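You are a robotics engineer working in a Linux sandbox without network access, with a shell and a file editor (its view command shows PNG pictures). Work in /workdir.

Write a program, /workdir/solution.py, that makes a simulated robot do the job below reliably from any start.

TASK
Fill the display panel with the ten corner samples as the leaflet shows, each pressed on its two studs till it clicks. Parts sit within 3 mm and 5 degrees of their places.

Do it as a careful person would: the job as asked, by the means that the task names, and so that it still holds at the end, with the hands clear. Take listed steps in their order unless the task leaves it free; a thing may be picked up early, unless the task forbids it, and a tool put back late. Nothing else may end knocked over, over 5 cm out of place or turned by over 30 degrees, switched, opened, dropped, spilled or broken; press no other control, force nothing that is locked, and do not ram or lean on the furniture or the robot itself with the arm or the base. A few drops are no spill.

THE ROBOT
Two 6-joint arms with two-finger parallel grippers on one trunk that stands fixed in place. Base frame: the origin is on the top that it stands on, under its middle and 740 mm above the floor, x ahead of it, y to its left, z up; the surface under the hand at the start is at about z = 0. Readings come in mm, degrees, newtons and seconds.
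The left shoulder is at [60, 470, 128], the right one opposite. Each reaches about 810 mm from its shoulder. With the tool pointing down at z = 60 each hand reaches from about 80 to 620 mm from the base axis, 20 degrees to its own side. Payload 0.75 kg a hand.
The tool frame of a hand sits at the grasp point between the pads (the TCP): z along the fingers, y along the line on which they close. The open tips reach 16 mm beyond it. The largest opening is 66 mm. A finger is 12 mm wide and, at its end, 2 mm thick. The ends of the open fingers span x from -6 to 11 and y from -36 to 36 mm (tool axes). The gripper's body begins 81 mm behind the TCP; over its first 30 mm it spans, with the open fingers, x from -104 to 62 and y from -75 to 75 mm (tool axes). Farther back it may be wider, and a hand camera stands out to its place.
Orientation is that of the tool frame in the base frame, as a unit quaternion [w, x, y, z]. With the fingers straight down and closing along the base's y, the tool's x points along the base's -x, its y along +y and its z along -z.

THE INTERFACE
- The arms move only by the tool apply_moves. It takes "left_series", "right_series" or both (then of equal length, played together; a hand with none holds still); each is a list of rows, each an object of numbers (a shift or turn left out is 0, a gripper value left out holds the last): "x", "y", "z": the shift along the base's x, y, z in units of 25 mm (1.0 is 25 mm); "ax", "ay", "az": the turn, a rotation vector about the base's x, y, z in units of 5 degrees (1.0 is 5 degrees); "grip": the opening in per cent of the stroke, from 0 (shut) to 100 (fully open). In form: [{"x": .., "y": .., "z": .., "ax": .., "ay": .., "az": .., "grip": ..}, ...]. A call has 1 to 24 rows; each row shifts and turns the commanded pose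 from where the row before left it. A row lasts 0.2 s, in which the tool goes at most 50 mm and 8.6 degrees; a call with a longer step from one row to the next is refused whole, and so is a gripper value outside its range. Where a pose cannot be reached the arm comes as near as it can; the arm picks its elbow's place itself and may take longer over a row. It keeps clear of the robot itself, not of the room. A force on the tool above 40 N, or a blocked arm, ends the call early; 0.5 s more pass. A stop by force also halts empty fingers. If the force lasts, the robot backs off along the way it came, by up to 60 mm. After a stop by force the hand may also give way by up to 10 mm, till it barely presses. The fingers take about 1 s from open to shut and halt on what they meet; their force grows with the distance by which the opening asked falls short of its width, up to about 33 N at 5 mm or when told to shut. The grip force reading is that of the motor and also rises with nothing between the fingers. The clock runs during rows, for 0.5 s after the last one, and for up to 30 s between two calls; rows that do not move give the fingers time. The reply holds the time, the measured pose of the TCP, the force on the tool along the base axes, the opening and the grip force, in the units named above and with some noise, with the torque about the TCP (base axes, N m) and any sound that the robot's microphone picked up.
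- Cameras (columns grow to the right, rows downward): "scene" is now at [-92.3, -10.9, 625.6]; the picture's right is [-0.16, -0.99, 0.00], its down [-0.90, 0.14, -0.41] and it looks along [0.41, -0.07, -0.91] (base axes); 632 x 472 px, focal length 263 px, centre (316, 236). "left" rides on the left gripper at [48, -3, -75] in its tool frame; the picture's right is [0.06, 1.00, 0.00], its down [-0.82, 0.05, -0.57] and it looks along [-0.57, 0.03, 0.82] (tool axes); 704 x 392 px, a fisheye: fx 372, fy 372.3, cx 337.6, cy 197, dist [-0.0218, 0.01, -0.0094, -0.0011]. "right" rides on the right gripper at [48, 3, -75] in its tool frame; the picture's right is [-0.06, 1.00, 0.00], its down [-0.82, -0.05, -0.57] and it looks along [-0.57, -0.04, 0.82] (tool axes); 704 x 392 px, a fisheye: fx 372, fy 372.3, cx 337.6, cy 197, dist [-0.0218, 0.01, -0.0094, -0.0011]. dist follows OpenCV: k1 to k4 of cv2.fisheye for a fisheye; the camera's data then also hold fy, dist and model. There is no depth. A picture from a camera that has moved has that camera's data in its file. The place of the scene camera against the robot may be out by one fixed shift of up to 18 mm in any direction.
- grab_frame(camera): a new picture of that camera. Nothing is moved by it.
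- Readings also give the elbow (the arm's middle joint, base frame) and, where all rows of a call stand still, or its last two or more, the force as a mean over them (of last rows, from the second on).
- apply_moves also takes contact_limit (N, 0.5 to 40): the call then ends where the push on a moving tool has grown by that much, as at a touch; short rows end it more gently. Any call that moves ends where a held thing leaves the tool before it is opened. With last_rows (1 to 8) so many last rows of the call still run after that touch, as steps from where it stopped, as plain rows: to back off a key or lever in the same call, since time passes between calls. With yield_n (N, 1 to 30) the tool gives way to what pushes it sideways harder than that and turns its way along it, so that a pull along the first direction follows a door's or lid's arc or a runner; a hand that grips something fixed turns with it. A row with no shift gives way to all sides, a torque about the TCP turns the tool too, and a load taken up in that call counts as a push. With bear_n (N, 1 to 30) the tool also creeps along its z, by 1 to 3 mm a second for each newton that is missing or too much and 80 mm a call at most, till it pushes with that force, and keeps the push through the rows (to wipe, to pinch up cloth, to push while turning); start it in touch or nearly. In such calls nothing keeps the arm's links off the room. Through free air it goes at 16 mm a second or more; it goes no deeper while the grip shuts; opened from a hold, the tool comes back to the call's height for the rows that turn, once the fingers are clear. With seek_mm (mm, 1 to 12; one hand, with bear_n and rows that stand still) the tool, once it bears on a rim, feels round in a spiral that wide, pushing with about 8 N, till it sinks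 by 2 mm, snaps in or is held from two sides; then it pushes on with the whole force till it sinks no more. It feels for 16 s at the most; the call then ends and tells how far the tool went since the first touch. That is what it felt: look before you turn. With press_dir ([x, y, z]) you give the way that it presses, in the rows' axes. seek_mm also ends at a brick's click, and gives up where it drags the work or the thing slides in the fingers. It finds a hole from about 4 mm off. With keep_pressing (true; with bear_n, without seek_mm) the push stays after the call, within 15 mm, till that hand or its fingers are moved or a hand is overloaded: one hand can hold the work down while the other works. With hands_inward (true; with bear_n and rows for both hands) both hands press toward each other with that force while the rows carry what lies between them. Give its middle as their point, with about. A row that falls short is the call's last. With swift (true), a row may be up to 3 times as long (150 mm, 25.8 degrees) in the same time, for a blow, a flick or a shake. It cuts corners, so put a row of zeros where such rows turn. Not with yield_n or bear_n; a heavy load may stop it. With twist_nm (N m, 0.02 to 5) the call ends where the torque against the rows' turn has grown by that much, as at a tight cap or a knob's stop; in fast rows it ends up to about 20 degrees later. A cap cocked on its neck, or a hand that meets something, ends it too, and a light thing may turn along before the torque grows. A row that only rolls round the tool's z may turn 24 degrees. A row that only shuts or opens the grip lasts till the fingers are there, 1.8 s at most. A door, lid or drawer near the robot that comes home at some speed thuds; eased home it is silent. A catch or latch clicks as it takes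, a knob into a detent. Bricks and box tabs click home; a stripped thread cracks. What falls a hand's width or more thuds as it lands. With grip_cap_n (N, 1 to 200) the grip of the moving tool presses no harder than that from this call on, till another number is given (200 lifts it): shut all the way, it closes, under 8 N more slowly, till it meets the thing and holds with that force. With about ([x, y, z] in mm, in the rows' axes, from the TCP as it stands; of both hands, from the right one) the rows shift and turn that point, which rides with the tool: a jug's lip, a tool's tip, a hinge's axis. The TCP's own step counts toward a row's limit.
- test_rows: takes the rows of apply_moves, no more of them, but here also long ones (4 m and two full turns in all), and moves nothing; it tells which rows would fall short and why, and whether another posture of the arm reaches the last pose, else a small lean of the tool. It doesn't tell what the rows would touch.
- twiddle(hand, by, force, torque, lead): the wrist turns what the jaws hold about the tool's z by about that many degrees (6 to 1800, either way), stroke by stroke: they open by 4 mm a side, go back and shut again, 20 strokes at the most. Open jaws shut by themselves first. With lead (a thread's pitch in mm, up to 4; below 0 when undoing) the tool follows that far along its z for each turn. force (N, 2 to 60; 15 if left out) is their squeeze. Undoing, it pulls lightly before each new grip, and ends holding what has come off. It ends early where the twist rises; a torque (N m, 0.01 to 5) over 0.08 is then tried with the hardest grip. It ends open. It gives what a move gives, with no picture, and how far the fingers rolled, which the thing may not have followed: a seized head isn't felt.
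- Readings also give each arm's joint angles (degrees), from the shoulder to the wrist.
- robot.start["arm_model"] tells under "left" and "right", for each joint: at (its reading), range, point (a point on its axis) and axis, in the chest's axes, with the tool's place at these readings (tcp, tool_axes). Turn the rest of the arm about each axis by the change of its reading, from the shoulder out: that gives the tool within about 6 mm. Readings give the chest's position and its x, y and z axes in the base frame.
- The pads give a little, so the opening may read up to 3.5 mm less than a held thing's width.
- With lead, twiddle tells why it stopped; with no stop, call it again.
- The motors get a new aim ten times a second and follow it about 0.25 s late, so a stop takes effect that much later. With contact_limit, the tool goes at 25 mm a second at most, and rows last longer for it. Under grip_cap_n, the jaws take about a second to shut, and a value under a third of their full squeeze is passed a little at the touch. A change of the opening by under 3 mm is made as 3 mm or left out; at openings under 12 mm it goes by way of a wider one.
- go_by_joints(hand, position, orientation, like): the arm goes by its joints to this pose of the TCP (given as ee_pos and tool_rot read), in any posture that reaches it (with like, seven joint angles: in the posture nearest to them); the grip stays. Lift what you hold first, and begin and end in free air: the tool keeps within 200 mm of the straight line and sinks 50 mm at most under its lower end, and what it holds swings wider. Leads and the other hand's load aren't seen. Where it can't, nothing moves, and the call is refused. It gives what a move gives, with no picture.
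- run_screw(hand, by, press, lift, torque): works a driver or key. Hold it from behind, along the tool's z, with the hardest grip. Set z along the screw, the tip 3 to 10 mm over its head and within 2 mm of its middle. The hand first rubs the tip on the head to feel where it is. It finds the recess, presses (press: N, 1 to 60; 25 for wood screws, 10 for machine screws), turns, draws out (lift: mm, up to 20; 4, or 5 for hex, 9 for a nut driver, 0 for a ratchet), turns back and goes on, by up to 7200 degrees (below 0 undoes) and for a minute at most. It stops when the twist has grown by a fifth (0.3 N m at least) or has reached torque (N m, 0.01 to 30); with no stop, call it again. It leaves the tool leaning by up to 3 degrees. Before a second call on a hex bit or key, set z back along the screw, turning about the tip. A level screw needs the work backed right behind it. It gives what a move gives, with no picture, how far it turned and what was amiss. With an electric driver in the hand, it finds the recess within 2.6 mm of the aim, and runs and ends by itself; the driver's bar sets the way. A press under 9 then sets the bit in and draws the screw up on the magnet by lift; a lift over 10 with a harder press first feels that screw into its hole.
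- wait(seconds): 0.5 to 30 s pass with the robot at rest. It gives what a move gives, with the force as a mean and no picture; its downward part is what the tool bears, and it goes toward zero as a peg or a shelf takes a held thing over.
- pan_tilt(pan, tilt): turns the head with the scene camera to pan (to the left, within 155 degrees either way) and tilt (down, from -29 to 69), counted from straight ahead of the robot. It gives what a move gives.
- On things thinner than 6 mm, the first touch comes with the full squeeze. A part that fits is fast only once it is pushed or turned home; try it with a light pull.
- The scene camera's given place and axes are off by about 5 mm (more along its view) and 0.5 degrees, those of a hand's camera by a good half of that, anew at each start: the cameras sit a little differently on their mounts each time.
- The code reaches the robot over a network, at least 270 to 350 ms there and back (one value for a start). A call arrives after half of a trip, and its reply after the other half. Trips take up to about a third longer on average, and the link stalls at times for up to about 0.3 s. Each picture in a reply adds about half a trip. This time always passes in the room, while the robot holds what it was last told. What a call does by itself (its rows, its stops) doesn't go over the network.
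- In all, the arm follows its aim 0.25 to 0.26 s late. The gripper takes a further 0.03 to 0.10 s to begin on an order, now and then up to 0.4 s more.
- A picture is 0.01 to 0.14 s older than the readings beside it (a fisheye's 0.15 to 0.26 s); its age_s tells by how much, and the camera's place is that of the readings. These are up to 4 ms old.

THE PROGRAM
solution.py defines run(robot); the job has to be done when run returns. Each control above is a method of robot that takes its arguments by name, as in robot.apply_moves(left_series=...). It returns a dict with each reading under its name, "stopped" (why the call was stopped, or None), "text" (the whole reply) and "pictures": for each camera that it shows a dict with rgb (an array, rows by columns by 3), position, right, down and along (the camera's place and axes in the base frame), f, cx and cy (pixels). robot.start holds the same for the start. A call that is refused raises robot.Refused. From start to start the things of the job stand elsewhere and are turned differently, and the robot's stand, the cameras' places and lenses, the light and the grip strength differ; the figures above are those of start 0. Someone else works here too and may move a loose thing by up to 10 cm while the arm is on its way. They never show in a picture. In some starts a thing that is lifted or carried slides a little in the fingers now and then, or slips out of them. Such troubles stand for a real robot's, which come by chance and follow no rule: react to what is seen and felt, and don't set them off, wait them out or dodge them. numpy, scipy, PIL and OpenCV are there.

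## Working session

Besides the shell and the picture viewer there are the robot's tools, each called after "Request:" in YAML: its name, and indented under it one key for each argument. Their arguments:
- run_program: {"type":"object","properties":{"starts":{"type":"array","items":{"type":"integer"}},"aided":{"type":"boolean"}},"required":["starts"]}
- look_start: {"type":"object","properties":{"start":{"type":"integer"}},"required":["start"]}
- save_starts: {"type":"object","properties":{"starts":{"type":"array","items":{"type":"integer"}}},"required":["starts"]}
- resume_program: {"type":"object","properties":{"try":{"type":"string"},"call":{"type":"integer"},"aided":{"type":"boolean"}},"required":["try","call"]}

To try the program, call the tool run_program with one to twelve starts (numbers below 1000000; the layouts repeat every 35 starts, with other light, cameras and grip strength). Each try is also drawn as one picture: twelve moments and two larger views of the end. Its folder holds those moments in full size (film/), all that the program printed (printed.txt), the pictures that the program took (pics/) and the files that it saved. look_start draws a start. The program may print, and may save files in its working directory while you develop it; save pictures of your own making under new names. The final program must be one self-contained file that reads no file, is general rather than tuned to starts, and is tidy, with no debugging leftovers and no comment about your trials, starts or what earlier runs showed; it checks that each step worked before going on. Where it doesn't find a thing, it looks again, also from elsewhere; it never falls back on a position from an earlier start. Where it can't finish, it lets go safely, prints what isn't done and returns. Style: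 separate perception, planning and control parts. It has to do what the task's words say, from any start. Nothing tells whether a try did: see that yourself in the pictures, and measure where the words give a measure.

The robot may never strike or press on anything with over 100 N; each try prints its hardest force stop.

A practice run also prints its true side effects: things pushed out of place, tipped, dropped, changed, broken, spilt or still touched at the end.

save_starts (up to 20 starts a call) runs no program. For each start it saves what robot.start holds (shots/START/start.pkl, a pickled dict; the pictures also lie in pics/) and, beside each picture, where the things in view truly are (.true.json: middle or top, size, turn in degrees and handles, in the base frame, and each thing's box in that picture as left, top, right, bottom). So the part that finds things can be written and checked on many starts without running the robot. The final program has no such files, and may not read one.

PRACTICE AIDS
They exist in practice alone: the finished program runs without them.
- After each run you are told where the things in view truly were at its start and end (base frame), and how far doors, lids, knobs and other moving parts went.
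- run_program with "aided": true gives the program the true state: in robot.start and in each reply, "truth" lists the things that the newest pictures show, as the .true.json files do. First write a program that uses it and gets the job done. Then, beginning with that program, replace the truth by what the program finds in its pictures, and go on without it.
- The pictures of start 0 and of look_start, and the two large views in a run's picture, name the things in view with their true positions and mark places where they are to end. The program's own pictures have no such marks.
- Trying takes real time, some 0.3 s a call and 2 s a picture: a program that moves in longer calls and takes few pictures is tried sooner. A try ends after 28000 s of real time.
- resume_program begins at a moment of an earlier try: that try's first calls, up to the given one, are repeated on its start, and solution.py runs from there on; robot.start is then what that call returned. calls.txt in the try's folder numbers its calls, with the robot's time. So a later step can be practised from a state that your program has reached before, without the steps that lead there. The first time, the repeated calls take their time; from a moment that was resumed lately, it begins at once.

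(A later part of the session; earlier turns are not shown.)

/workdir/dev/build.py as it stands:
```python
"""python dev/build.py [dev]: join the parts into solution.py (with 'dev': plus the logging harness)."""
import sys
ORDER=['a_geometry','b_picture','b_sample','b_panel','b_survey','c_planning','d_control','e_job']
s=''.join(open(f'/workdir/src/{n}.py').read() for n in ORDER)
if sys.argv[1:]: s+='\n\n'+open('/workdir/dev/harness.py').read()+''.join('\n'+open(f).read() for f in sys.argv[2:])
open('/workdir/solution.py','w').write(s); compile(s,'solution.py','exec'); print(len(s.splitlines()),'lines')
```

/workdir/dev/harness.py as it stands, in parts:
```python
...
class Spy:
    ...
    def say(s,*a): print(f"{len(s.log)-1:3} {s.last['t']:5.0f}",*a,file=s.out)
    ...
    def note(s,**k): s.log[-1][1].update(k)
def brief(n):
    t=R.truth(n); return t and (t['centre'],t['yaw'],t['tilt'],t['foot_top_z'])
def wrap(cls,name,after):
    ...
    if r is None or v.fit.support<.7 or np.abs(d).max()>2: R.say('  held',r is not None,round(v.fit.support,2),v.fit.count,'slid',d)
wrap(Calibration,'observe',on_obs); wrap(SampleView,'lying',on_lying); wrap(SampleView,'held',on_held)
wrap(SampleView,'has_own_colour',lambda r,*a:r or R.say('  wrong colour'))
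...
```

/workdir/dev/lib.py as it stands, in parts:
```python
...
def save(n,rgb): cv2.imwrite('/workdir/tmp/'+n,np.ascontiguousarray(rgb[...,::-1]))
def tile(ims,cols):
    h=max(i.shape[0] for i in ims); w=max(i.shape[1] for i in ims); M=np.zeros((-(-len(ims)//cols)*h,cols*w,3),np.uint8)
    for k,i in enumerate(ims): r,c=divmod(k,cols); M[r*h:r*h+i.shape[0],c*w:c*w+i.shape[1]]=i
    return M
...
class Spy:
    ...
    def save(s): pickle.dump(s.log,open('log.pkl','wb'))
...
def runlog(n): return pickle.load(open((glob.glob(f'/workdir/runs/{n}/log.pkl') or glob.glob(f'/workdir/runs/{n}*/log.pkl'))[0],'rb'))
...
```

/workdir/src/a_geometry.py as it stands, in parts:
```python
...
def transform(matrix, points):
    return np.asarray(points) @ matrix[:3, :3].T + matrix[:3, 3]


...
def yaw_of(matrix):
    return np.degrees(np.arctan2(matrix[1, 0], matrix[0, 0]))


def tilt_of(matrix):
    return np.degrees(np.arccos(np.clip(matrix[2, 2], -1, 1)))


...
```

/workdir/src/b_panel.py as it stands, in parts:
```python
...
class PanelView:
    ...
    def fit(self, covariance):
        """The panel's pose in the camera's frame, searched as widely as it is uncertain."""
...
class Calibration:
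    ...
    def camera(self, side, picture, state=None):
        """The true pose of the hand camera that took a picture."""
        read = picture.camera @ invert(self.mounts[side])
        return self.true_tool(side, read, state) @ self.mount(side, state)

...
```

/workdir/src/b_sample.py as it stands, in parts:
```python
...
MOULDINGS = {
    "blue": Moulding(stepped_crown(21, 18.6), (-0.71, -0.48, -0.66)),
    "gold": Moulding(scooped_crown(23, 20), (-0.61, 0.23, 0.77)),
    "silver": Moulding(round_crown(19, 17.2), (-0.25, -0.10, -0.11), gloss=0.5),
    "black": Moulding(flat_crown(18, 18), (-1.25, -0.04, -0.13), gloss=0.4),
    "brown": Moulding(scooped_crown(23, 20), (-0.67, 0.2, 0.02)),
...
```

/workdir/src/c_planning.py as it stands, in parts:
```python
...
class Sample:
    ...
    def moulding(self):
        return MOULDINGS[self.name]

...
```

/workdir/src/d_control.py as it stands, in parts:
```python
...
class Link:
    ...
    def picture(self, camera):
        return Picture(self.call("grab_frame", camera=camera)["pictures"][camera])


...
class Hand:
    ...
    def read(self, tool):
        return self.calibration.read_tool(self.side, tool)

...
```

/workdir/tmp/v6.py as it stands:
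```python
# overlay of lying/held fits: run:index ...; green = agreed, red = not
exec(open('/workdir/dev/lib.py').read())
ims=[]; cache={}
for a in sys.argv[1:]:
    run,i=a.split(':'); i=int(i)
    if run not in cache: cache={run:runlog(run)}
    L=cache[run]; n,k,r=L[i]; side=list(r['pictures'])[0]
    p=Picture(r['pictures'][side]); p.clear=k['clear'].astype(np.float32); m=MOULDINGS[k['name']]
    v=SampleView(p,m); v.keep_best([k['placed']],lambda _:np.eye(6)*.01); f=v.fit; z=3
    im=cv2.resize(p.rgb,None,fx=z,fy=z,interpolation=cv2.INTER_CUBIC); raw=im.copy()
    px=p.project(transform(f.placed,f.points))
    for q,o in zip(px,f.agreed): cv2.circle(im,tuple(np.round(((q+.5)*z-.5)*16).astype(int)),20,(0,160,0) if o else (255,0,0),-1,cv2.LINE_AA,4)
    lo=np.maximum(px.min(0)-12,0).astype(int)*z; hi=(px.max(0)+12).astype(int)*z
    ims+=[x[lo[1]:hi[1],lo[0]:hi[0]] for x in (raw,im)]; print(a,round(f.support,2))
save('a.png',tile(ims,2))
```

```bash
cd /workdir && python - <<'E'
s=open('dev/harness.py').read()
s=s.replace("wrap(Calibration,'observe',on_obs);","""def on_tumbled(r,v,camera,guess,*a):
    n=next(n for n,m in MOULDINGS.items() if m is v.moulding); R.note(kind='lying',name=n,camera=camera,guess=guess,placed=v.fit.placed,clear=v.picture.clear>0); q=camera@v.fit.placed
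    R.say('  tumbled',n,r is not None,round(v.fit.support,2),v.fit.count,'at',np.r_[transform(q,v.moulding.middle),yaw_of(q),tilt_of(q)],brief(n))
wrap(SampleView,'tumbled',on_tumbled)
wrap(Calibration,'observe',on_obs);""")
open('dev/harness.py','w').write(s)
E
python dev/build.py dev dev/drop.py
```

```text
2063 lines
```

Request:
run_program:
  starts: [31,32,34,3,8,15]
  aided: true

```text
start 31: the program ran to its end; ended at 707 s after 382 calls; force stops 0; side effects: none; picture: runs/028_start31/film.png
truly, at the start (base frame, mm): gold corner sample middle [457.0, 341.0, 19.0], turned 152.0 degrees; black corner sample middle [466.0, 174.0, 18.0], turned 0.0 degrees; red corner sample middle [358.0, -240.0, 18.0], turned -77.0 degrees; white corner sample middle [358.0, 210.0, 18.0], turned -91.0 degrees; green corner sample middle [143.0, -216.0, 9.0], turned 79.0 degrees; blue corner sample middle [205.0, -377.0, 19.0], turned -51.0 degrees; silver corner sample middle [396.0, -430.0, 18.0], turned -129.0 degrees; brown corner sample middle [205.0, 210.0, 19.0], turned 140.0 degrees; pink corner sample middle [226.0, 363.0, 18.0], turned 57.0 degrees; orange corner sample middle [463.0, -240.0, 18.0], turned -76.0 degrees; display panel middle [357.0, -15.0, 20.0], turned -90.0 degrees; sample job board middle [357.0, -15.0, 5.0], turned -90.0 degrees; leaflet middle [641.0, -53.0, 133.0], turned -91.0 degrees
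truly, at the end (base frame, mm): gold corner sample middle [449.0, 50.0, 35.0], turned -90.0 degrees; black corner sample middle [401.0, 50.0, 34.0], turned -90.0 degrees; red corner sample middle [350.0, 50.0, 34.0], turned -90.0 degrees; white corner sample middle [299.0, 49.0, 34.0], turned -90.0 degrees; green corner sample middle [250.0, 49.0, 34.0], turned -90.0 degrees; blue corner sample middle [450.0, -78.0, 35.0], turned -90.0 degrees; silver corner sample middle [400.0, -78.0, 34.0], turned -90.0 degrees; brown corner sample middle [349.0, -78.0, 35.0], turned -90.0 degrees; pink corner sample middle [301.0, -78.0, 34.0], turned -90.0 degrees; orange corner sample middle [250.0, -79.0, 34.0], turned -90.0 degrees; yellow shirt middle [424.0, 509.0, 36.0], its own corners (two of the hem, then the upper outer ends) [[319.0, 494.0, 6.0], [407.0, 469.0, 6.0], [493.0, 448.0, 12.0], [353.0, 565.0, 5.0]], the middle of its top edge [525.0, 559.0, 12.0], 21% lying open; shirt tray middle [422.0, 505.0, 45.0], turned -90.0 degrees; display panel middle [357.0, -14.0, 20.0], turned -90.0 degrees; sample job board middle [357.0, -15.0, 5.0], turned -90.0 degrees
The blue sample: the right hand was stopped: let go.
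The gold sample: the left hand was stopped: let go.
The silver sample: the right hand was stopped: let go.
The white sample: the left hand was stopped: let go.
All ten samples have clicked onto the panel.

start 32: the program ran to its end; ended at 731 s after 385 calls; force stops 0; side effects: none; picture: runs/028_start32/film.png
truly, at the start (base frame, mm): gold corner sample middle [484.0, 343.0, 19.0], turned -118.0 degrees; black corner sample middle [457.0, 197.0, 18.0], turned 93.0 degrees; red corner sample middle [358.0, -240.0, 18.0], turned -77.0 degrees; white corner sample middle [358.0, 210.0, 18.0], turned -91.0 degrees; green corner sample middle [131.0, -172.0, 9.0], turned 7.0 degrees; blue corner sample middle [280.0, -411.0, 19.0], turned 29.0 degrees; silver corner sample middle [464.0, -403.0, 18.0], turned -76.0 degrees; brown corner sample middle [225.0, 188.0, 19.0], turned 163.0 degrees; pink corner sample middle [289.0, 346.0, 18.0], turned -75.0 degrees; orange corner sample middle [463.0, -240.0, 18.0], turned -76.0 degrees; display panel middle [357.0, -15.0, 20.0], turned -90.0 degrees; sample job board middle [357.0, -15.0, 5.0], turned -90.0 degrees; leaflet middle [642.0, -44.0, 133.0], turned -91.0 degrees
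truly, at the end (base frame, mm): gold corner sample middle [449.0, 49.0, 35.0], turned -90.0 degrees; black corner sample middle [401.0, 49.0, 34.0], turned -90.0 degrees; red corner sample middle [350.0, 49.0, 34.0], turned -90.0 degrees; white corner sample middle [300.0, 49.0, 34.0], turned -90.0 degrees; green corner sample middle [250.0, 49.0, 34.0], turned -90.0 degrees; blue corner sample middle [450.0, -79.0, 35.0], turned -89.0 degrees; silver corner sample middle [401.0, -79.0, 34.0], turned -90.0 degrees; brown corner sample middle [350.0, -79.0, 35.0], turned -90.0 degrees; pink corner sample middle [301.0, -79.0, 34.0], turned -90.0 degrees; orange corner sample middle [250.0, -79.0, 34.0], turned -90.0 degrees; yellow shirt middle [424.0, 509.0, 36.0], its own corners (two of the hem, then the upper outer ends) [[319.0, 494.0, 6.0], [407.0, 469.0, 6.0], [493.0, 448.0, 12.0], [353.0, 565.0, 5.0]], the middle of its top edge [525.0, 559.0, 12.0], 21% lying open; shirt tray middle [422.0, 505.0, 45.0], turned -90.0 degrees; display panel middle [357.0, -15.0, 20.0], turned -90.0 degrees; sample job board middle [357.0, -15.0, 5.0], turned -90.0 degrees
The gold sample: the left hand was stopped: stopped in row 12 (left hand): the held thing left the tool; the commanded pose is now the measured one.
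The black sample: the left hand was stopped: stopped in row 6 (left hand): the held thing left the tool; the commanded pose is now the measured one.
The pink sample: the left hand was stopped: let go.
The pink sample: the fingers don't get down beside it.
The white sample: the left hand was stopped: let go.
The orange sample: the right hand was stopped: let go.
All ten samples have clicked onto the panel.

start 34: the program ran to its end; ended at 596 s after 214 calls; force stops 0; side effects: none; picture: runs/028_start34/film.png
truly, at the start (base frame, mm): gold corner sample middle [382.0, 332.0, 19.0], turned -13.0 degrees; black corner sample middle [464.0, 210.0, 18.0], turned -89.0 degrees; red corner sample middle [317.0, -253.0, 18.0], turned 3.0 degrees; white corner sample middle [358.0, 210.0, 18.0], turned -91.0 degrees; green corner sample middle [162.0, -236.0, 13.0], turned 114.0 degrees; blue corner sample middle [221.0, -406.0, 19.0], turned -103.0 degrees; silver corner sample middle [414.0, -407.0, 18.0], turned 97.0 degrees; brown corner sample middle [220.0, 204.0, 19.0], turned -3.0 degrees; pink corner sample middle [217.0, 351.0, 18.0], turned 31.0 degrees; orange corner sample middle [453.0, -273.0, 18.0], turned 25.0 degrees; display panel middle [357.0, -15.0, 20.0], turned -90.0 degrees; sample job board middle [357.0, -15.0, 5.0], turned -90.0 degrees; leaflet middle [634.0, 27.0, 133.0], turned -90.0 degrees
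truly, at the end (base frame, mm): gold corner sample middle [449.0, 49.0, 35.0], turned -90.0 degrees; black corner sample middle [464.0, 210.0, 18.0], turned -89.0 degrees; red corner sample middle [317.0, -253.0, 18.0], turned 3.0 degrees; white corner sample middle [358.0, 210.0, 18.0], turned -91.0 degrees; green corner sample middle [162.0, -236.0, 13.0], turned 114.0 degrees; blue corner sample middle [450.0, -79.0, 35.0], turned -90.0 degrees; silver corner sample middle [388.0, -234.0, 18.0], turned -169.0 degrees; brown corner sample middle [220.0, 204.0, 19.0], turned -3.0 degrees; pink corner sample middle [217.0, 351.0, 18.0], turned 31.0 degrees; orange corner sample middle [453.0, -273.0, 18.0], turned 25.0 degrees; yellow shirt middle [424.0, 509.0, 36.0], its own corners (two of the hem, then the upper outer ends) [[319.0, 494.0, 6.0], [407.0, 469.0, 6.0], [493.0, 448.0, 12.0], [353.0, 565.0, 5.0]], the middle of its top edge [525.0, 559.0, 12.0], 21% lying open; shirt tray middle [422.0, 505.0, 45.0], turned -90.0 degrees; display panel middle [357.0, -15.0, 20.0], turned -90.0 degrees
The blue sample: it isn't where it was seen.
The silver sample: the right hand was stopped: let go.
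The silver sample: it isn't where it was seen.
The silver sample: it isn't where it was seen.
The silver sample: it isn't where it was seen.
The silver sample: it isn't where it was seen.
The silver sample: it isn't where it was seen.
The silver sample: no grasp suits it.
The silver sample: it isn't where it was seen.
The silver sample: it isn't where it was seen.
The silver sample: it isn't where it was seen.
The silver sample: it isn't where it was seen.
The silver sample: it isn't where it was seen.
The silver sample: it isn't where it was seen.
The silver sample: it isn't where it was seen.
Not on the panel: silver, black, brown, red, pink, white, orange, green.

start 3: the program ran to its end; ended at 785 s after 417 calls; force stops 0; side effects: none; picture: runs/028_start3/film.png
truly, at the start (base frame, mm): gold corner sample middle [438.0, 362.0, 19.0], turned -166.0 degrees; black corner sample middle [464.0, 210.0, 18.0], turned -89.0 degrees; red corner sample middle [358.0, -240.0, 18.0], turned -77.0 degrees; white corner sample middle [358.0, 210.0, 18.0], turned -91.0 degrees; green corner sample middle [224.0, -223.0, 18.0], turned 100.0 degrees; blue corner sample middle [243.0, -379.0, 19.0], turned -11.0 degrees; silver corner sample middle [445.0, -451.0, 17.0], turned 50.0 degrees; brown corner sample middle [224.0, 202.0, 19.0], turned 103.0 degrees; pink corner sample middle [246.0, 341.0, 18.0], turned 65.0 degrees; orange corner sample middle [463.0, -240.0, 18.0], turned -76.0 degrees; display panel middle [357.0, -15.0, 20.0], turned -90.0 degrees; sample job board middle [357.0, -15.0, 5.0], turned -90.0 degrees; leaflet middle [641.0, -29.0, 133.0], turned -91.0 degrees
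truly, at the end (base frame, mm): gold corner sample middle [449.0, 49.0, 35.0], turned -90.0 degrees; black corner sample middle [401.0, 49.0, 34.0], turned -90.0 degrees; red corner sample middle [350.0, 49.0, 34.0], turned -90.0 degrees; white corner sample middle [299.0, 49.0, 34.0], turned -90.0 degrees; green corner sample middle [250.0, 49.0, 34.0], turned -90.0 degrees; blue corner sample middle [450.0, -79.0, 35.0], turned -90.0 degrees; silver corner sample middle [400.0, -79.0, 34.0], turned -90.0 degrees; brown corner sample middle [349.0, -79.0, 35.0], turned -90.0 degrees; pink corner sample middle [301.0, -79.0, 34.0], turned -90.0 degrees; orange corner sample middle [250.0, -79.0, 34.0], turned -90.0 degrees; yellow shirt middle [424.0, 509.0, 36.0], its own corners (two of the hem, then the upper outer ends) [[319.0, 494.0, 6.0], [407.0, 469.0, 6.0], [493.0, 448.0, 12.0], [353.0, 565.0, 5.0]], the middle of its top edge [525.0, 559.0, 12.0], 21% lying open; shirt tray middle [422.0, 505.0, 45.0], turned -90.0 degrees; display panel middle [356.0, -15.0, 20.0], turned -90.0 degrees
The blue sample: the right hand was stopped: let go.
The gold sample: the left hand was stopped: let go.
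The silver sample: the right hand was stopped: let go.
The brown sample: the left hand was stopped: let go.
The pink sample: the left hand was stopped: let go.
The white sample: the left hand was stopped: let go.
The orange sample: the right hand was stopped: let go.
All ten samples have clicked onto the panel.

start 8: the program ran to its end; ended at 747 s after 393 calls; force stops 0; side effects: none; picture: runs/028_start8/film.png
truly, at the start (base frame, mm): gold corner sample middle [495.0, 343.0, 19.0], turned 69.0 degrees; black corner sample middle [464.0, 210.0, 18.0], turned -89.0 degrees; red corner sample middle [358.0, -240.0, 18.0], turned -77.0 degrees; white corner sample middle [373.0, 246.0, 18.0], turned 92.0 degrees; green corner sample middle [221.0, -222.0, 18.0], turned 98.0 degrees; blue corner sample middle [247.0, -449.0, 18.0], turned 83.0 degrees; silver corner sample middle [465.0, -431.0, 18.0], turned -49.0 degrees; brown corner sample middle [212.0, 204.0, 19.0], turned 6.0 degrees; pink corner sample middle [259.0, 344.0, 18.0], turned -105.0 degrees; orange corner sample middle [463.0, -240.0, 18.0], turned -76.0 degrees; display panel middle [357.0, -15.0, 20.0], turned -90.0 degrees; sample job board middle [357.0, -15.0, 5.0], turned -90.0 degrees; leaflet middle [647.0, -1.0, 133.0], turned -90.0 degrees; yellow shirt middle [424.0, 509.0, 36.0], its own corners (two of the hem, then the upper outer ends) [[319.0, 494.0, 6.0], [408.0, 469.0, 6.0], [493.0, 448.0, 12.0], [353.0, 565.0, 5.0]], the middle of its top edge [525.0, 559.0, 12.0], 21% lying open; shirt tray middle [422.0, 505.0, 45.0], turned -90.0 degrees
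truly, at the end (base frame, mm): gold corner sample middle [449.0, 50.0, 35.0], turned -90.0 degrees; black corner sample middle [401.0, 50.0, 34.0], turned -90.0 degrees; red corner sample middle [350.0, 50.0, 34.0], turned -90.0 degrees; white corner sample middle [299.0, 50.0, 34.0], turned -90.0 degrees; green corner sample middle [250.0, 50.0, 34.0], turned -90.0 degrees; blue corner sample middle [450.0, -78.0, 35.0], turned -90.0 degrees; silver corner sample middle [400.0, -78.0, 34.0], turned -90.0 degrees; brown corner sample middle [349.0, -78.0, 35.0], turned -90.0 degrees; pink corner sample middle [301.0, -78.0, 34.0], turned -90.0 degrees; orange corner sample middle [250.0, -78.0, 34.0], turned -90.0 degrees; yellow shirt middle [424.0, 509.0, 36.0], its own corners (two of the hem, then the upper outer ends) [[319.0, 494.0, 6.0], [408.0, 469.0, 6.0], [493.0, 448.0, 12.0], [353.0, 565.0, 5.0]], the middle of its top edge [525.0, 559.0, 12.0], 21% lying open; shirt tray middle [422.0, 505.0, 45.0], turned -90.0 degrees; display panel middle [357.0, -14.0, 20.0], turned -90.0 degrees
The silver sample: the right hand was stopped: let go.
The black sample: the left hand was stopped: let go.
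The pink sample: it has gone from under the hand.
The pink sample: the left hand was stopped: let go.
The white sample: the left hand was stopped: let go.
The green sample: the right hand was stopped: let go.
All ten samples have clicked onto the panel.

start 15: the program ran to its end; ended at 760 s after 424 calls; force stops 0; side effects: none; picture: runs/028_start15/film.png
truly, at the start (base frame, mm): gold corner sample middle [486.0, 312.0, 19.0], turned -176.0 degrees; black corner sample middle [464.0, 160.0, 18.0], turned -89.0 degrees; red corner sample middle [358.0, -290.0, 18.0], turned -77.0 degrees; white corner sample middle [358.0, 160.0, 18.0], turned -91.0 degrees; green corner sample middle [253.0, -290.0, 18.0], turned -92.0 degrees; blue corner sample middle [274.0, -501.0, 17.0], turned -165.0 degrees; silver corner sample middle [464.0, -500.0, 17.0], turned 50.0 degrees; brown corner sample middle [203.0, 145.0, 19.0], turned 21.0 degrees; pink corner sample middle [252.0, 310.0, 18.0], turned -178.0 degrees; orange corner sample middle [463.0, -290.0, 18.0], turned -76.0 degrees; display panel middle [357.0, -65.0, 20.0], turned -90.0 degrees; sample job board middle [357.0, -65.0, 5.0], turned -90.0 degrees; leaflet middle [647.0, -51.0, 133.0], turned -90.0 degrees
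truly, at the end (base frame, mm): gold corner sample middle [451.0, 16.0, 35.0], turned -87.0 degrees; black corner sample middle [403.0, 14.0, 34.0], turned -87.0 degrees; red corner sample middle [353.0, 11.0, 34.0], turned -87.0 degrees; white corner sample middle [302.0, 9.0, 34.0], turned -87.0 degrees; green corner sample middle [253.0, 6.0, 34.0], turned -87.0 degrees; blue corner sample middle [459.0, -111.0, 35.0], turned -87.0 degrees; silver corner sample middle [409.0, -114.0, 34.0], turned -87.0 degrees; brown corner sample middle [358.0, -116.0, 35.0], turned -87.0 degrees; pink corner sample middle [310.0, -119.0, 34.0], turned -87.0 degrees; orange corner sample middle [259.0, -121.0, 34.0], turned -87.0 degrees; yellow shirt middle [424.0, 459.0, 36.0], its own corners (two of the hem, then the upper outer ends) [[319.0, 444.0, 6.0], [408.0, 419.0, 6.0], [493.0, 398.0, 12.0], [353.0, 515.0, 5.0]], the middle of its top edge [525.0, 509.0, 12.0], 21% lying open; shirt tray middle [422.0, 455.0, 45.0], turned -90.0 degrees; sample job board middle [357.0, -65.0, 5.0], turned -90.0 degrees; display panel middle [362.0, -52.0, 20.0], turned -87.0 degrees
The blue sample: the right hand was stopped: let go.
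The blue sample: the fingers don't get down beside it.
The gold sample: the left hand was stopped: let go.
The silver sample: the right hand was stopped: let go.
The pink sample: the left hand was stopped: let go.
The green sample: the right hand was stopped: let go.
All ten samples have clicked onto the panel.
```

```bash
cd /workdir; cut -c1-220 runs/028_start34/trace.txt | sed -n 7,200p | grep -v -E "holes|took gap|snap" | head -90
```

```text
 22    52 survey [] [354.  -13.7  -0.7]
 23    52 == blue right at [ 211.5 -405.6   18.3  119.3    0. ] hold [36.  10.5 21.5] lean 0 flipped False
 25    59   lying blue False 0.28 67 moved [-17.7   6.    0.3   0.1   0.3 -15.9] z,tilt [9.3 0.3] ([272.0, -361.0, 19.0], -105.0, 0, [9.0, 28.0])
 27    61   lying blue False 0.45 150 moved [ 11.9 -48.4  -0.4   0.8   1.8   0.4] z,tilt [8.6 2. ] ([272.0, -361.0, 19.0], -105.0, 0, [9.0, 28.0])
 27    61 SETBACK in take it isn't where it was seen
 29    67 survey [] [354.  -13.7  -0.7]
 30    67 == blue right at [ 263.  -359.2   18.3  119.3    0. ] hold [10.5 42.  21.5] lean 0 flipped True
 32    72   lying blue True 0.88 312 moved [-2.7 -3.4  0.3  0.4  0.  -0.2] z,tilt [9.3 0.4] ([272.0, -361.0, 19.0], -105.0, 0, [9.0, 28.0])
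 32    72   tumbled blue True 0.89 315 at [ 267.3 -359.8   18.6  119.1    0.3] ([272.0, -361.0, 19.0], -105.0, 0, [9.0, 28.0])
 48   106   press right in grip True [-0.7 -0.7 21.5] w 19.8
 52   110   done blue [354.1 -14.   -0.4] ([450.0, -79.0, 35.0], -90.0, 0, [25.0, 44.0]) ([357.0, -15.0, 20.0], -90.0, 0, [9.0, 31.0]) real 175
 54   115 == gold left at [ 383.8  329.5   19.  -150.7    0. ] hold [42.  11.5 21.5] lean 0 flipped True
 56   118   lying gold True 0.98 237 moved [ 0.4 -1.4 -1.7 -0.3 -0.6  2.2] z,tilt [7.3 0.7] ([382.0, 332.0, 19.0], -13.0, 0, [9.0, 29.0])
 75   147   press left in grip True [ 2.3 -1.7 22.2] w 22.4
 79   152   done gold [355.3 -13.7  -0.5] ([449.0, 49.0, 35.0], -90.0, 0, [25.0, 45.0]) ([357.0, -15.0, 20.0], -90.0, 0, [9.0, 31.0]) real 251
 81   157 == silver right at [ 406.5 -408.1   17.6  -36.7    0. ] hold [34.   9.5 21.5] lean 0 flipped False
 83   160   lying silver True 0.97 147 moved [ 6.   5.  -1.8 -0.7  0.4 -1.5] z,tilt [7.2 0.8] ([414.0, -407.0, 18.0], 97.0, 0, [9.0, 26.0])
 91   174   DROPPED silver 109 ([388.0, -234.0, 18.0], -169.0, 0, [9.0, 26.0]) w 0.0
 91   174 SETBACK in mount the right hand was stopped: let go
 94   179 survey [] [355.3 -13.7  -0.5]
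 95   179 == silver right at [ 387.4 -239.3   29.4  -63.7   13.3] hold [34.   9.5 21.5] lean 0 flipped False
 97   184   lying silver False 0.48 70 moved [20.5  5.6 -0.8  3.4 -1.4 12.6] z,tilt [18.7  9.9] ([388.0, -234.0, 18.0], -169.0, 0, [9.0, 26.0])
 97   184   tumbled silver True 0.76 59 at [ 362.7 -215.8   18.5  -32.8    9.5] ([388.0, -234.0, 18.0], -169.0, 0, [9.0, 26.0])
 98   184 == silver right at [ 362.7 -215.8   18.5  -32.8    9.5] hold [ 9.5 42.  21.5] lean 0 flipped True
100   194   lying silver False 0.52 81 moved [ -9.8 -10.9  14.3 -23.2   7.5 -11.6] z,tilt [21.7 14.8] ([388.0, -234.0, 18.0], -169.0, 0, [9.0, 26.0])
100   194   tumbled silver False 0.52 81 at [ 346.7 -220.8   30.3  -44.7   14.8] ([388.0, -234.0, 18.0], -169.0, 0, [9.0, 26.0])
102   201   lying silver False 0.49 91 moved [-16.9 -31.5   7.4   0.7   0.1  -0.5] z,tilt [11.4 10. ] ([388.0, -234.0, 18.0], -169.0, 0, [9.0, 26.0])
102   201   tumbled silver False 0.59 112 at [ 335.4 -233.    26.5  -44.2   29.2] ([388.0, -234.0, 18.0], -169.0, 0, [9.0, 26.0])
102   201 SETBACK in take it isn't where it was seen
105   213 survey [] [355.3 -13.7  -0.5]
106   213 == silver right at [ 389.4 -239.3   29.4  -63.7   13.3] hold [39.6  9.5 22.6] lean 20 flipped False
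108   219   lying silver False 0.42 57 moved [22.1  1.6  1.6 -0.8  1.4 17.2] z,tilt [22.  14.4] ([388.0, -234.0, 18.0], -169.0, 0, [9.0, 26.0])
108   219   tumbled silver False 0.53 73 at [ 407.5 -249.2   20.2  -46.2   13.4] ([388.0, -234.0, 18.0], -169.0, 0, [9.0, 26.0])
110   226   lying silver False 0.56 79 moved [27.4 -1.8  1.6 -3.1 -6.5 24.9] z,tilt [22.8 16.4] ([388.0, -234.0, 18.0], -169.0, 0, [9.0, 26.0])
110   226   tumbled silver False 0.57 80 at [ 399.6 -265.3   26.8  -44.6   29.5] ([388.0, -234.0, 18.0], -169.0, 0, [9.0, 26.0])
110   226 SETBACK in take it isn't where it was seen
112   235 survey [] [355.3 -13.7  -0.5]
113   235 == silver right at [ 472.8 -115.6   46.4 -152.2   17. ] hold [44.9  9.5 22.3] lean 10 flipped True
115   242   lying silver False 0.56 101 moved [  0.8 -11.7  -5.8  -2.    2.4  18.1] z,tilt [35.6 18.7] ([388.0, -234.0, 18.0], -169.0, 0, [9.0, 26.0])
115   242   tumbled silver False 0.56 101 at [ 465.9 -104.7   44.2 -135.6   18.7] ([388.0, -234.0, 18.0], -169.0, 0, [9.0, 26.0])
117   250   lying silver False 0.55 105 moved [  3.3 -11.2  -2.2  -1.6  -0.   17.5] z,tilt [39.1 18.5] ([388.0, -234.0, 18.0], -169.0, 0, [9.0, 26.0])
117   250   tumbled silver False 0.58 104 at [ 465.1 -106.6   51.1 -135.6   20.2] ([388.0, -234.0, 18.0], -169.0, 0, [9.0, 26.0])
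117   250 SETBACK in take it isn't where it was seen
119   260 survey [] [355.3 -13.7  -0.5]
120   260 == silver right at [ 432.5 -180.5   17.6  -84.7    0. ] hold [34.   9.5 21.5] lean 0 flipped False
122   267   lying silver False 0.46 70 moved [-1.5 18.3 -0.5 -0.2 -0.6 -5.7] z,tilt [8.5 0.7] ([388.0, -234.0, 18.0], -169.0, 0, [9.0, 26.0])
122   267   tumbled silver False 0.52 78 at [ 457.3 -171.3   46.2  -90.1   18.7] ([388.0, -234.0, 18.0], -169.0, 0, [9.0, 26.0])
124   274   lying silver False 0.57 87 moved [-1.1 18.6  1.5 -0.3  0.  -5.4] z,tilt [10.5  0.3] ([388.0, -234.0, 18.0], -169.0, 0, [9.0, 26.0])
124   274   tumbled silver False 0.57 87 at [ 450.9 -177.6   19.1  -90.1    0.3] ([388.0, -234.0, 18.0], -169.0, 0, [9.0, 26.0])
124   274 SETBACK in take it isn't where it was seen
126   284 survey [] [355.3 -13.7  -0.5]
127   284 == silver right at [ 340.9 -182.7   17.6  176.3    0. ] hold [ 9.5 44.9 22.3] lean 10 flipped True
129   292   lying silver False 0.38 66 moved [  2.7 -11.5   0.4  -0.3  -0.5 -12.1] z,tilt [9.4 0.6] ([388.0, -234.0, 18.0], -169.0, 0, [9.0, 26.0])
129   292   tumbled silver False 0.6 112 at [ 358.2 -142.6  -12.4  138.7   35.9] ([388.0, -234.0, 18.0], -169.0, 0, [9.0, 26.0])
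131   300   lying silver True 0.6 93 moved [ 12.7 -12.5   0.7  -0.1  -0.1   3.1] z,tilt [9.7 0.2] ([388.0, -234.0, 18.0], -169.0, 0, [9.0, 26.0])
131   300   tumbled silver True 0.54 82 at [ 333.3 -181.6   22.1  165.1   20. ] ([388.0, -234.0, 18.0], -169.0, 0, [9.0, 26.0])
131   300   wrong colour
131   300 SETBACK in take it isn't where it was seen
133   310 survey [] [355.3 -13.7  -0.5]
134   310 == silver right at [222.7 147.8  25.1   2.3  17.4] hold [ 9.5 38.6 22.4] lean 12 flipped True
136   318   lying silver True 0.64 79 moved [  2.5   3.3   7.8 -14.1  -0.6  -2.8] z,tilt [25.   3.3] ([388.0, -234.0, 18.0], -169.0, 0, [9.0, 26.0])
136   318   tumbled silver True 0.66 78 at [225.1 154.3  32.    0.1   5.1] ([388.0, -234.0, 18.0], -169.0, 0, [9.0, 26.0])
138   329 == silver left at [225.1 154.3  32.    0.1   5.1] hold [39.6  9.5 22.6] lean 20 flipped False
140   333   lying silver True 0.57 75 moved [-0.1 -4.  -5.1 21.4  3.5 -1.2] z,tilt [18.6 16.7] ([388.0, -234.0, 18.0], -169.0, 0, [9.0, 26.0])
140   333   tumbled silver True 0.57 75 at [225.1 149.8  27.2  -0.7  16.7] ([388.0, -234.0, 18.0], -169.0, 0, [9.0, 26.0])
142   342 == silver right at [225.1 149.8  27.2  -0.7  16.7] hold [ 9.5 38.6 22.4] lean 12 flipped True
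144   347   lying silver True 0.66 78 moved [  0.5  -1.8   2.6 -14.7  -2.    0.5] z,tilt [20.6  1.8] ([388.0, -234.0, 18.0], -169.0, 0, [9.0, 26.0])
144   347   tumbled silver True 0.66 78 at [225.7 147.3  29.2  -0.5   1.8] ([388.0, -234.0, 18.0], -169.0, 0, [9.0, 26.0])
144   347 SETBACK in take no grasp suits it
146   357 survey [] [355.3 -13.7  -0.5]
147   357 == silver left at [216.8 141.3  26.3 -93.7  20. ] hold [47.6  9.5 22.6] lean 20 flipped True
149   363   lying silver True 0.71 82 moved [ 21.7   1.3 -10.9   3.9   8.1   0.8] z,tilt [14.9 12.4] ([388.0, -234.0, 18.0], -169.0, 0, [9.0, 26.0])
149   363   tumbled silver True 0.71 82 at [216.6 117.1  23.5 -92.6  12.4] ([388.0, -234.0, 18.0], -169.0, 0, [9.0, 26.0])
151   373 == silver right at [216.6 117.1  23.5 -92.6  12.4] hold [60.3  9.5 22.5] lean 15 flipped True
153   378   lying silver True 0.63 118 moved [-5.9 -2.1 -2.5 -2.9 11.7  1.6] z,tilt [11.1  0.6] ([388.0, -234.0, 18.0], -169.0, 0, [9.0, 26.0])
153   378   tumbled silver False 0.66 66 at [226.   83.2  37.3 -89.7   7. ] ([388.0, -234.0, 18.0], -169.0, 0, [9.0, 26.0])
155   385   lying silver True 0.68 132 moved [-4.  -1.8 -2.9 -3.1 12.9  1.7] z,tilt [11.1  0.9] ([388.0, -234.0, 18.0], -169.0, 0, [9.0, 26.0])
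155   385   tumbled silver False 0.64 65 at [224.   68.6  57.1 -90.    3.9] ([388.0, -234.0, 18.0], -169.0, 0, [9.0, 26.0])
155   385 SETBACK in take it isn't where it was seen
157   395 survey [] [355.3 -13.7  -0.5]
158   395 == silver left at [216.8 141.3  26.3 -93.7  20. ] hold [39.6  9.5 22.6] lean 20 flipped False
160   402   lying silver False 0.49 73 moved [15.3  8.9 -4.3  1.1 -4.7  3. ] z,tilt [18.9 24.7] ([388.0, -234.0, 18.0], -169.0, 0, [9.0, 26.0])
160   402   tumbled silver False 0.5 74 at [224.7 124.6  26.3 -90.4  27.3] ([388.0, -234.0, 18.0], -169.0, 0, [9.0, 26.0])
162   409   lying silver False 0.65 90 moved [ 26.9   0.8 -12.8  -3.9  -0.7   2.1] z,tilt [14.9 21.1] ([388.0, -234.0, 18.0], -169.0, 0, [9.0, 26.0])
162   409   tumbled silver False 0.6 67 at [229.1 122.3  50.  -90.3  44.2] ([388.0, -234.0, 18.0], -169.0, 0, [9.0, 26.0])
162   409 SETBACK in take it isn't where it was seen
164   418 survey [] [355.3 -13.7  -0.5]
165   418 == silver right at [224.2 147.6  24.7   1.3  16.4] hold [ 9.5 38.6 22.4] lean 12 flipped True
167   426   lying silver True 0.66 78 moved [  0.9   7.7   5.8 -11.2   0.   -1.9] z,tilt [23.9  5.2] ([388.0, -234.0, 18.0], -169.0, 0, [9.0, 26.0])
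167   426   tumbled silver True 0.72 83 at [225.2 155.   36.5  -0.4   1.7] ([388.0, -234.0, 18.0], -169.0, 0, [9.0, 26.0])
```

```bash
cd /workdir && grep -E "done|DROPPED|SETBACK|tumbled|stopped" runs/028_start15/trace.txt | cut -c1-230
```

```text
 34    74   DROPPED blue 19 ([415.0, -203.0, 33.0], -101.0, 16, [7.0, 60.0]) w 0.0
 34    74 SETBACK in mount the right hand was stopped: let go
 44    96   tumbled blue True 0.86 193 at [ 411.8 -206.7   30.2  121.2   15.9] ([415.0, -203.0, 33.0], -101.0, 16, [7.0, 60.0])
 51   123 SETBACK in take the fingers don't get down beside it
 60   141   tumbled blue True 0.87 250 at [ 433.1 -184.6   32.2   97.9   17. ] ([437.0, -181.0, 33.0], -125.0, 17, [6.0, 60.0])
 88   190   done blue [362.7 -56.    2.6] ([459.0, -112.0, 35.0], -87.0, 0, [25.0, 44.0]) ([363.0, -53.0, 20.0], -87.0, 0, [9.0, 31.0]) real 303
100   216   DROPPED gold 19 ([460.0, 64.0, 39.0], -103.0, 7, [22.0, 56.0]) w 0.0
100   216 SETBACK in mount the left hand was stopped: let go
106   226   tumbled gold True 0.87 201 at [456.5  61.   39.1 121.8   7.1] ([460.0, 64.0, 39.0], -103.0, 7, [22.0, 56.0])
136   273   done gold [362.7 -55.5   2.7] ([451.0, 16.0, 35.0], -87.0, 0, [25.0, 45.0]) ([363.0, -52.0, 20.0], -87.0, 0, [9.0, 31.0]) real 443
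148   297   DROPPED silver 128 ([409.0, -274.0, 35.0], 173.0, 7, [19.0, 51.0]) w 0.0
148   297 SETBACK in mount the right hand was stopped: let go
154   307   tumbled silver True 0.99 110 at [ 407.2 -275.3   33.3   37.5    6.9] ([409.0, -274.0, 35.0], 173.0, 7, [19.0, 51.0])
178   346   done silver [362.4 -56.    2.7] ([409.0, -114.0, 34.0], -87.0, 0, [25.0, 42.0]) ([362.0, -53.0, 20.0], -87.0, 0, [9.0, 31.0]) real 543
206   388   done black [362.9 -56.    2.7] ([403.0, 14.0, 34.0], -87.0, 0, [25.0, 43.0]) ([362.0, -53.0, 20.0], -87.0, 0, [9.0, 31.0]) real 596
237   438   done brown [363.4 -55.7   2.7] ([358.0, -117.0, 35.0], -87.0, 0, [25.0, 45.0]) ([362.0, -53.0, 20.0], -87.0, 0, [9.0, 31.0]) real 653
264   476   done red [362.7 -55.6   2.7] ([352.0, 11.0, 34.0], -87.0, 0, [25.0, 43.0]) ([362.0, -53.0, 20.0], -87.0, 0, [9.0, 31.0]) real 706
294   525   DROPPED pink 124 ([294.0, 62.0, 34.0], -91.0, 0, [25.0, 42.0]) w 0.0
294   525 SETBACK in mount the left hand was stopped: let go
300   536   tumbled pink True 0.87 160 at [292.2  60.3  33.7 134.1   0.4] ([294.0, 62.0, 34.0], -91.0, 0, [25.0, 42.0])
318   575    ! apply_moves stopped in row 6 (right hand): it sank and bears again, or is held from two sides; the commanded pose is now t  
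327   585   done pink [362.5 -55.5   2.8] ([310.0, -119.0, 34.0], -87.0, 0, [25.0, 42.0]) ([362.0, -53.0, 20.0], -87.0, 0, [9.0, 31.0]) real 834
352   623   done white [363.  -54.9   2.7] ([302.0, 8.0, 34.0], -87.0, 0, [25.0, 43.0]) ([362.0, -53.0, 20.0], -87.0, 0, [9.0, 31.0]) real 885
382   686   done orange [363.3 -54.6   2.8] ([259.0, -122.0, 34.0], -87.0, 0, [25.0, 43.0]) ([362.0, -52.0, 20.0], -87.0, 0, [9.0, 31.0]) real 975
393   701   DROPPED green 34 ([258.0, -127.0, 52.0], -89.0, 0, [43.0, 61.0]) w 0.0
393   701 SETBACK in mount the right hand was stopped: let go
414   743    ! apply_moves stopped in row 6 (right hand): it sank and bears again, or is held from two sides; the commanded pose is now t  
423   753   done green [363.4 -55.1   2.6] ([253.0, 6.0, 34.0], -87.0, 0, [25.0, 43.0]) ([362.0, -52.0, 20.0], -87.0, 0, [9.0, 31.0]) real 1067
```

```bash
cd /workdir && cat > tmp/v8.py <<'E'
# raw pictures: run:index ...
exec(open('/workdir/dev/lib.py').read())
ims=[]; cache={}
for a in sys.argv[1:]:
    run,i=a.split(':'); i=int(i)
    if run not in cache: cache={run:runlog(run)}
    n,k,r=cache[run][i]; side=list(r['pictures'])[0]; im=r['pictures'][side]['rgb']
    ims.append(im)
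save('a.png',tile(ims,2))
E
python tmp/v8.py 028_start34:94 028_start34:97 028_start34:100 028_start34:108; sed -n 1,200p runs/028_start15/trace.txt | sed -n 9,32p | cut -c1-220
```

```text
 25    59   lying blue True 0.71 220 moved [ 3.4  3.8 -1.1  1.  -1.4  1.2] z,tilt [ 7.1 13.5] ([274.0, -501.0, 17.0], -165.0, 14, [-4.0, 38.0])
 32    67   held True 0.77 220 slid [-1.5  1.2  3.2 -0.4 -2.9 -0.3]
 32    67   took gap [33.6 10.7  5.7] w 20.1
 34    74   DROPPED blue 19 ([415.0, -203.0, 33.0], -101.0, 16, [7.0, 60.0]) w 0.0
 34    74 SETBACK in mount the right hand was stopped: let go
 40    84 survey [] [356.3 -68.1  -0.3]
 41    84 == blue right at [ 404.7 -206.8   31.8  113.7   15.4] hold [10.5 38.9 22.3] lean 10 flipped False
 44    96   lying blue True 0.77 219 moved [-1.8 -6.1 -1.4  1.2 -6.3  8.6] z,tilt [22.8 15.1] ([415.0, -203.0, 33.0], -101.0, 16, [7.0, 60.0])
 44    96   tumbled blue True 0.86 193 at [ 411.8 -206.7   30.2  121.2   15.9] ([415.0, -203.0, 33.0], -101.0, 16, [7.0, 60.0])
 51   123 SETBACK in take the fingers don't get down beside it
 57   134 survey [] [363.1 -55.8   2.7]
 58   134 == blue right at [ 428.8 -183.    31.8   95.7   15.4] hold [36.  10.5 21.5] lean 0 flipped False
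 60   141   lying blue True 0.87 250 moved [-2.  -4.1 -0.7 -1.5 -0.1  2.3] z,tilt [22.9 17. ] ([437.0, -181.0, 33.0], -125.0, 17, [6.0, 60.0])
 60   141   tumbled blue True 0.87 250 at [ 433.1 -184.6   32.2   97.9   17. ] ([437.0, -181.0, 33.0], -125.0, 17, [6.0, 60.0])
 69   162   took gap [33.7 10.1  5. ] w 20.1
 71   166   holes [-2.9  3.6 23.9 -2.8  3.6 23.9] (57, 0.88) F [-5.5 -5.  -1. ]
 75   172   holes [-1.9  1.8  6.9 -1.9  1.7  7.3] (49, 0.86) F [4.3 4.1 0.1]
 80   179   holes [-0.4  1.1  1.6 -0.4  1.1  1.7] (47, 0.87) F [-1.4 -1.1 10.4]
 83   184    ! apply_moves  snap 
 83   184   press right in grip True [ 1.2  0.9 21.3] w 20.1
 88   190   done blue [362.7 -56.    2.6] ([459.0, -112.0, 35.0], -87.0, 0, [25.0, 44.0]) ([363.0, -53.0, 20.0], -87.0, 0, [9.0, 31.0]) real 303
 90   197 == gold left at [487.  311.6  19.   47.7   0. ] hold [44.9 11.5 22.3] lean 10 flipped True
 92   202   lying gold True 0.89 187 moved [-0.3 -0.8  0.6  0.  -0.2  1.2] z,tilt [9.6 0.2] ([486.0, 312.0, 19.0], -176.0, 0, [9.0, 29.0])
 98   210   took gap [43.2 11.2  8.1] w 21.7
```

View /workdir/tmp/a.png

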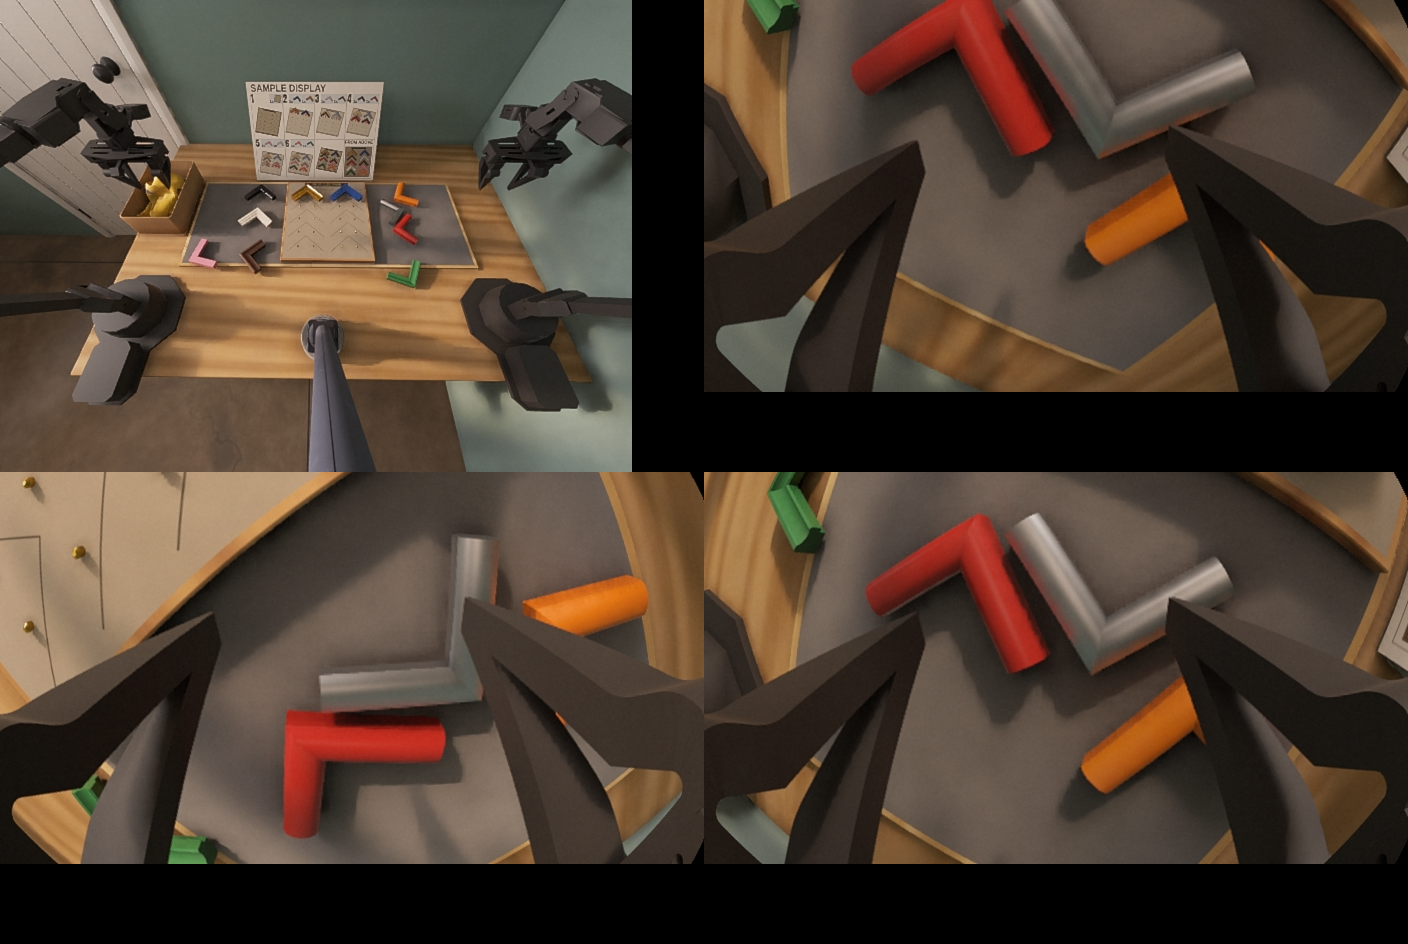

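```bash
cd /workdir && cat tmp/pr.py; python tmp/pr.py 028_start15 right blue 42 57; python tmp/v6.py 028_start15:44 028_start15:47
```

```text
exec(open('/workdir/dev/lib.py').read())
np.set_printoptions(precision=1,suppress=True,linewidth=220)
def show(L,side,name,a,b):
  for i in range(a,b+1):
    n,k,r=L[i]
    if side+'_ee_pos' not in r or n=='grab_frame': continue
    c,S,P=restore(L,i); rd=readpose(r,side); t=c.true_tool(side,rd); cmd=L[i-1][1]["snap"]['hands'][side][3]
    tr=[x for x in r.get('truth',[]) if x['name'].startswith(name)]
    print(i,n[:5],len(k.get(side+'_series',[])),'t',r['t'],'true',t[:3,3],'cmd-read',(cmd-rd)[:3,3],'F',np.array(r[side+'_contact_force']),'w',r[side+'_width'],r.get('heard') or '',(r['stopped'] or '')[:30],(tr[0]["centre"],tr[0]["yaw"],tr[0]["foot_top_z"]) if tr else "")
if __name__=='__main__':
  L=runlog(sys.argv[1]); show(L,sys.argv[2],sys.argv[3],int(sys.argv[4]),int(sys.argv[5]))
42 apply 24 t 92.8 true [ 381.5 -272.6  138.1] cmd-read [ 31.   51.8 -32.1] F [-0.4 -0.6  1.6] w 65.7   ([415.0, -203.0, 33.0], -101.0, [7.0, 60.0])
43 apply 12 t 96.0 true [ 409.  -223.6   97.8] cmd-read [2.7 3.8 7.3] F [-1.5 -1.4 -0.5] w 65.7   ([415.0, -203.0, 33.0], -101.0, [7.0, 60.0])
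45 apply 3 t 107.6 true [ 401.1 -227.6   62.5] cmd-read [-0.4  1.7  1.2] F [0.8 0.5 2.5] w 34.7   ([415.0, -203.0, 33.0], -101.0, [7.0, 60.0])
47 apply 24 t 113.9 true [ 402.6 -228.3   48.1] cmd-read [ 7.7  0.5 -5.4] F [-1.4  0.2  0.9] w 34.7   ([415.0, -203.0, 33.0], -101.0, [7.0, 60.0])
48 apply 22 t 119.1 true [ 406.3 -237.9   35.4] cmd-read [ 3.  10.8  7. ] F [-4.1 -4.4  2.3] w 34.4   ([432.0, -184.0, 33.0], -132.0, [9.0, 58.0])
49 apply 2 t 120.7 true [ 407.8 -237.1   36.9] cmd-read [ 4.  19.6 16. ] F [-3.6 -7.2 -3. ] w 34.4   ([433.0, -183.0, 35.0], -131.0, [10.0, 59.0])
50 apply 2 t 121.9 true [ 410.2 -234.4   39.6] cmd-read [ 1.5 21.1 15.4] F [-3.2 -9.2 -1. ] w 34.1   ([436.0, -181.0, 37.0], -131.0, [12.0, 62.0])
51 apply 2 t 123.1 true [ 410.6 -234.2   39.9] cmd-read [ 1.  21.  15.1] F [-3.4 -8.5 -2.4] w 34.1   ([436.0, -180.0, 37.0], -131.0, [12.0, 61.0])
52 apply 2 t 124.3 true [ 410.9 -234.2   39.9] cmd-read [ 4.1 13.2 13.5] F [-2.2 -5.  -1.5] w 34.4   ([436.0, -180.0, 37.0], -131.0, [12.0, 61.0])
53 apply 1 t 125.5 true [ 412.3 -236.4   40.1] cmd-read [ 2.7 15.4 13.3] F [-1.5 -6.5 -0.5] w 39.7   ([436.0, -180.0, 37.0], -131.0, [13.0, 61.0])
54 apply 4 t 127.1 true [ 412.1 -231.5   81.7] cmd-read [ 6.   6.1 17.6] F [ 0.5  0.1 -2.8] w 43.7   ([437.0, -181.0, 33.0], -125.0, [6.0, 60.0])
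55 apply 24 t 132.8 true [ 298.5 -403.2  228.3] cmd-read [3.2 3.7 7.6] F [-0.5 -0.6 -1.7] w 65.7   ([437.0, -181.0, 33.0], -125.0, [6.0, 60.0])
56 apply 1 t 133.8 true [ 298.5 -403.1  228.5] cmd-read [3.2 3.6 7.4] F [-0.7  0.6 -1.8] w 65.7   ([437.0, -181.0, 33.0], -125.0, [6.0, 60.0])
028_start15:44 0.83Traceback (most recent call last):
  File "/workdir/tmp/v6.py", line 7, in <module>
    L=cache[run]; n,k,r=L[i]; side=list(r['pictures'])[0]
                                   ~~~~~~~~~~~~~~~~~~~^^^
IndexError: list index out of range
```

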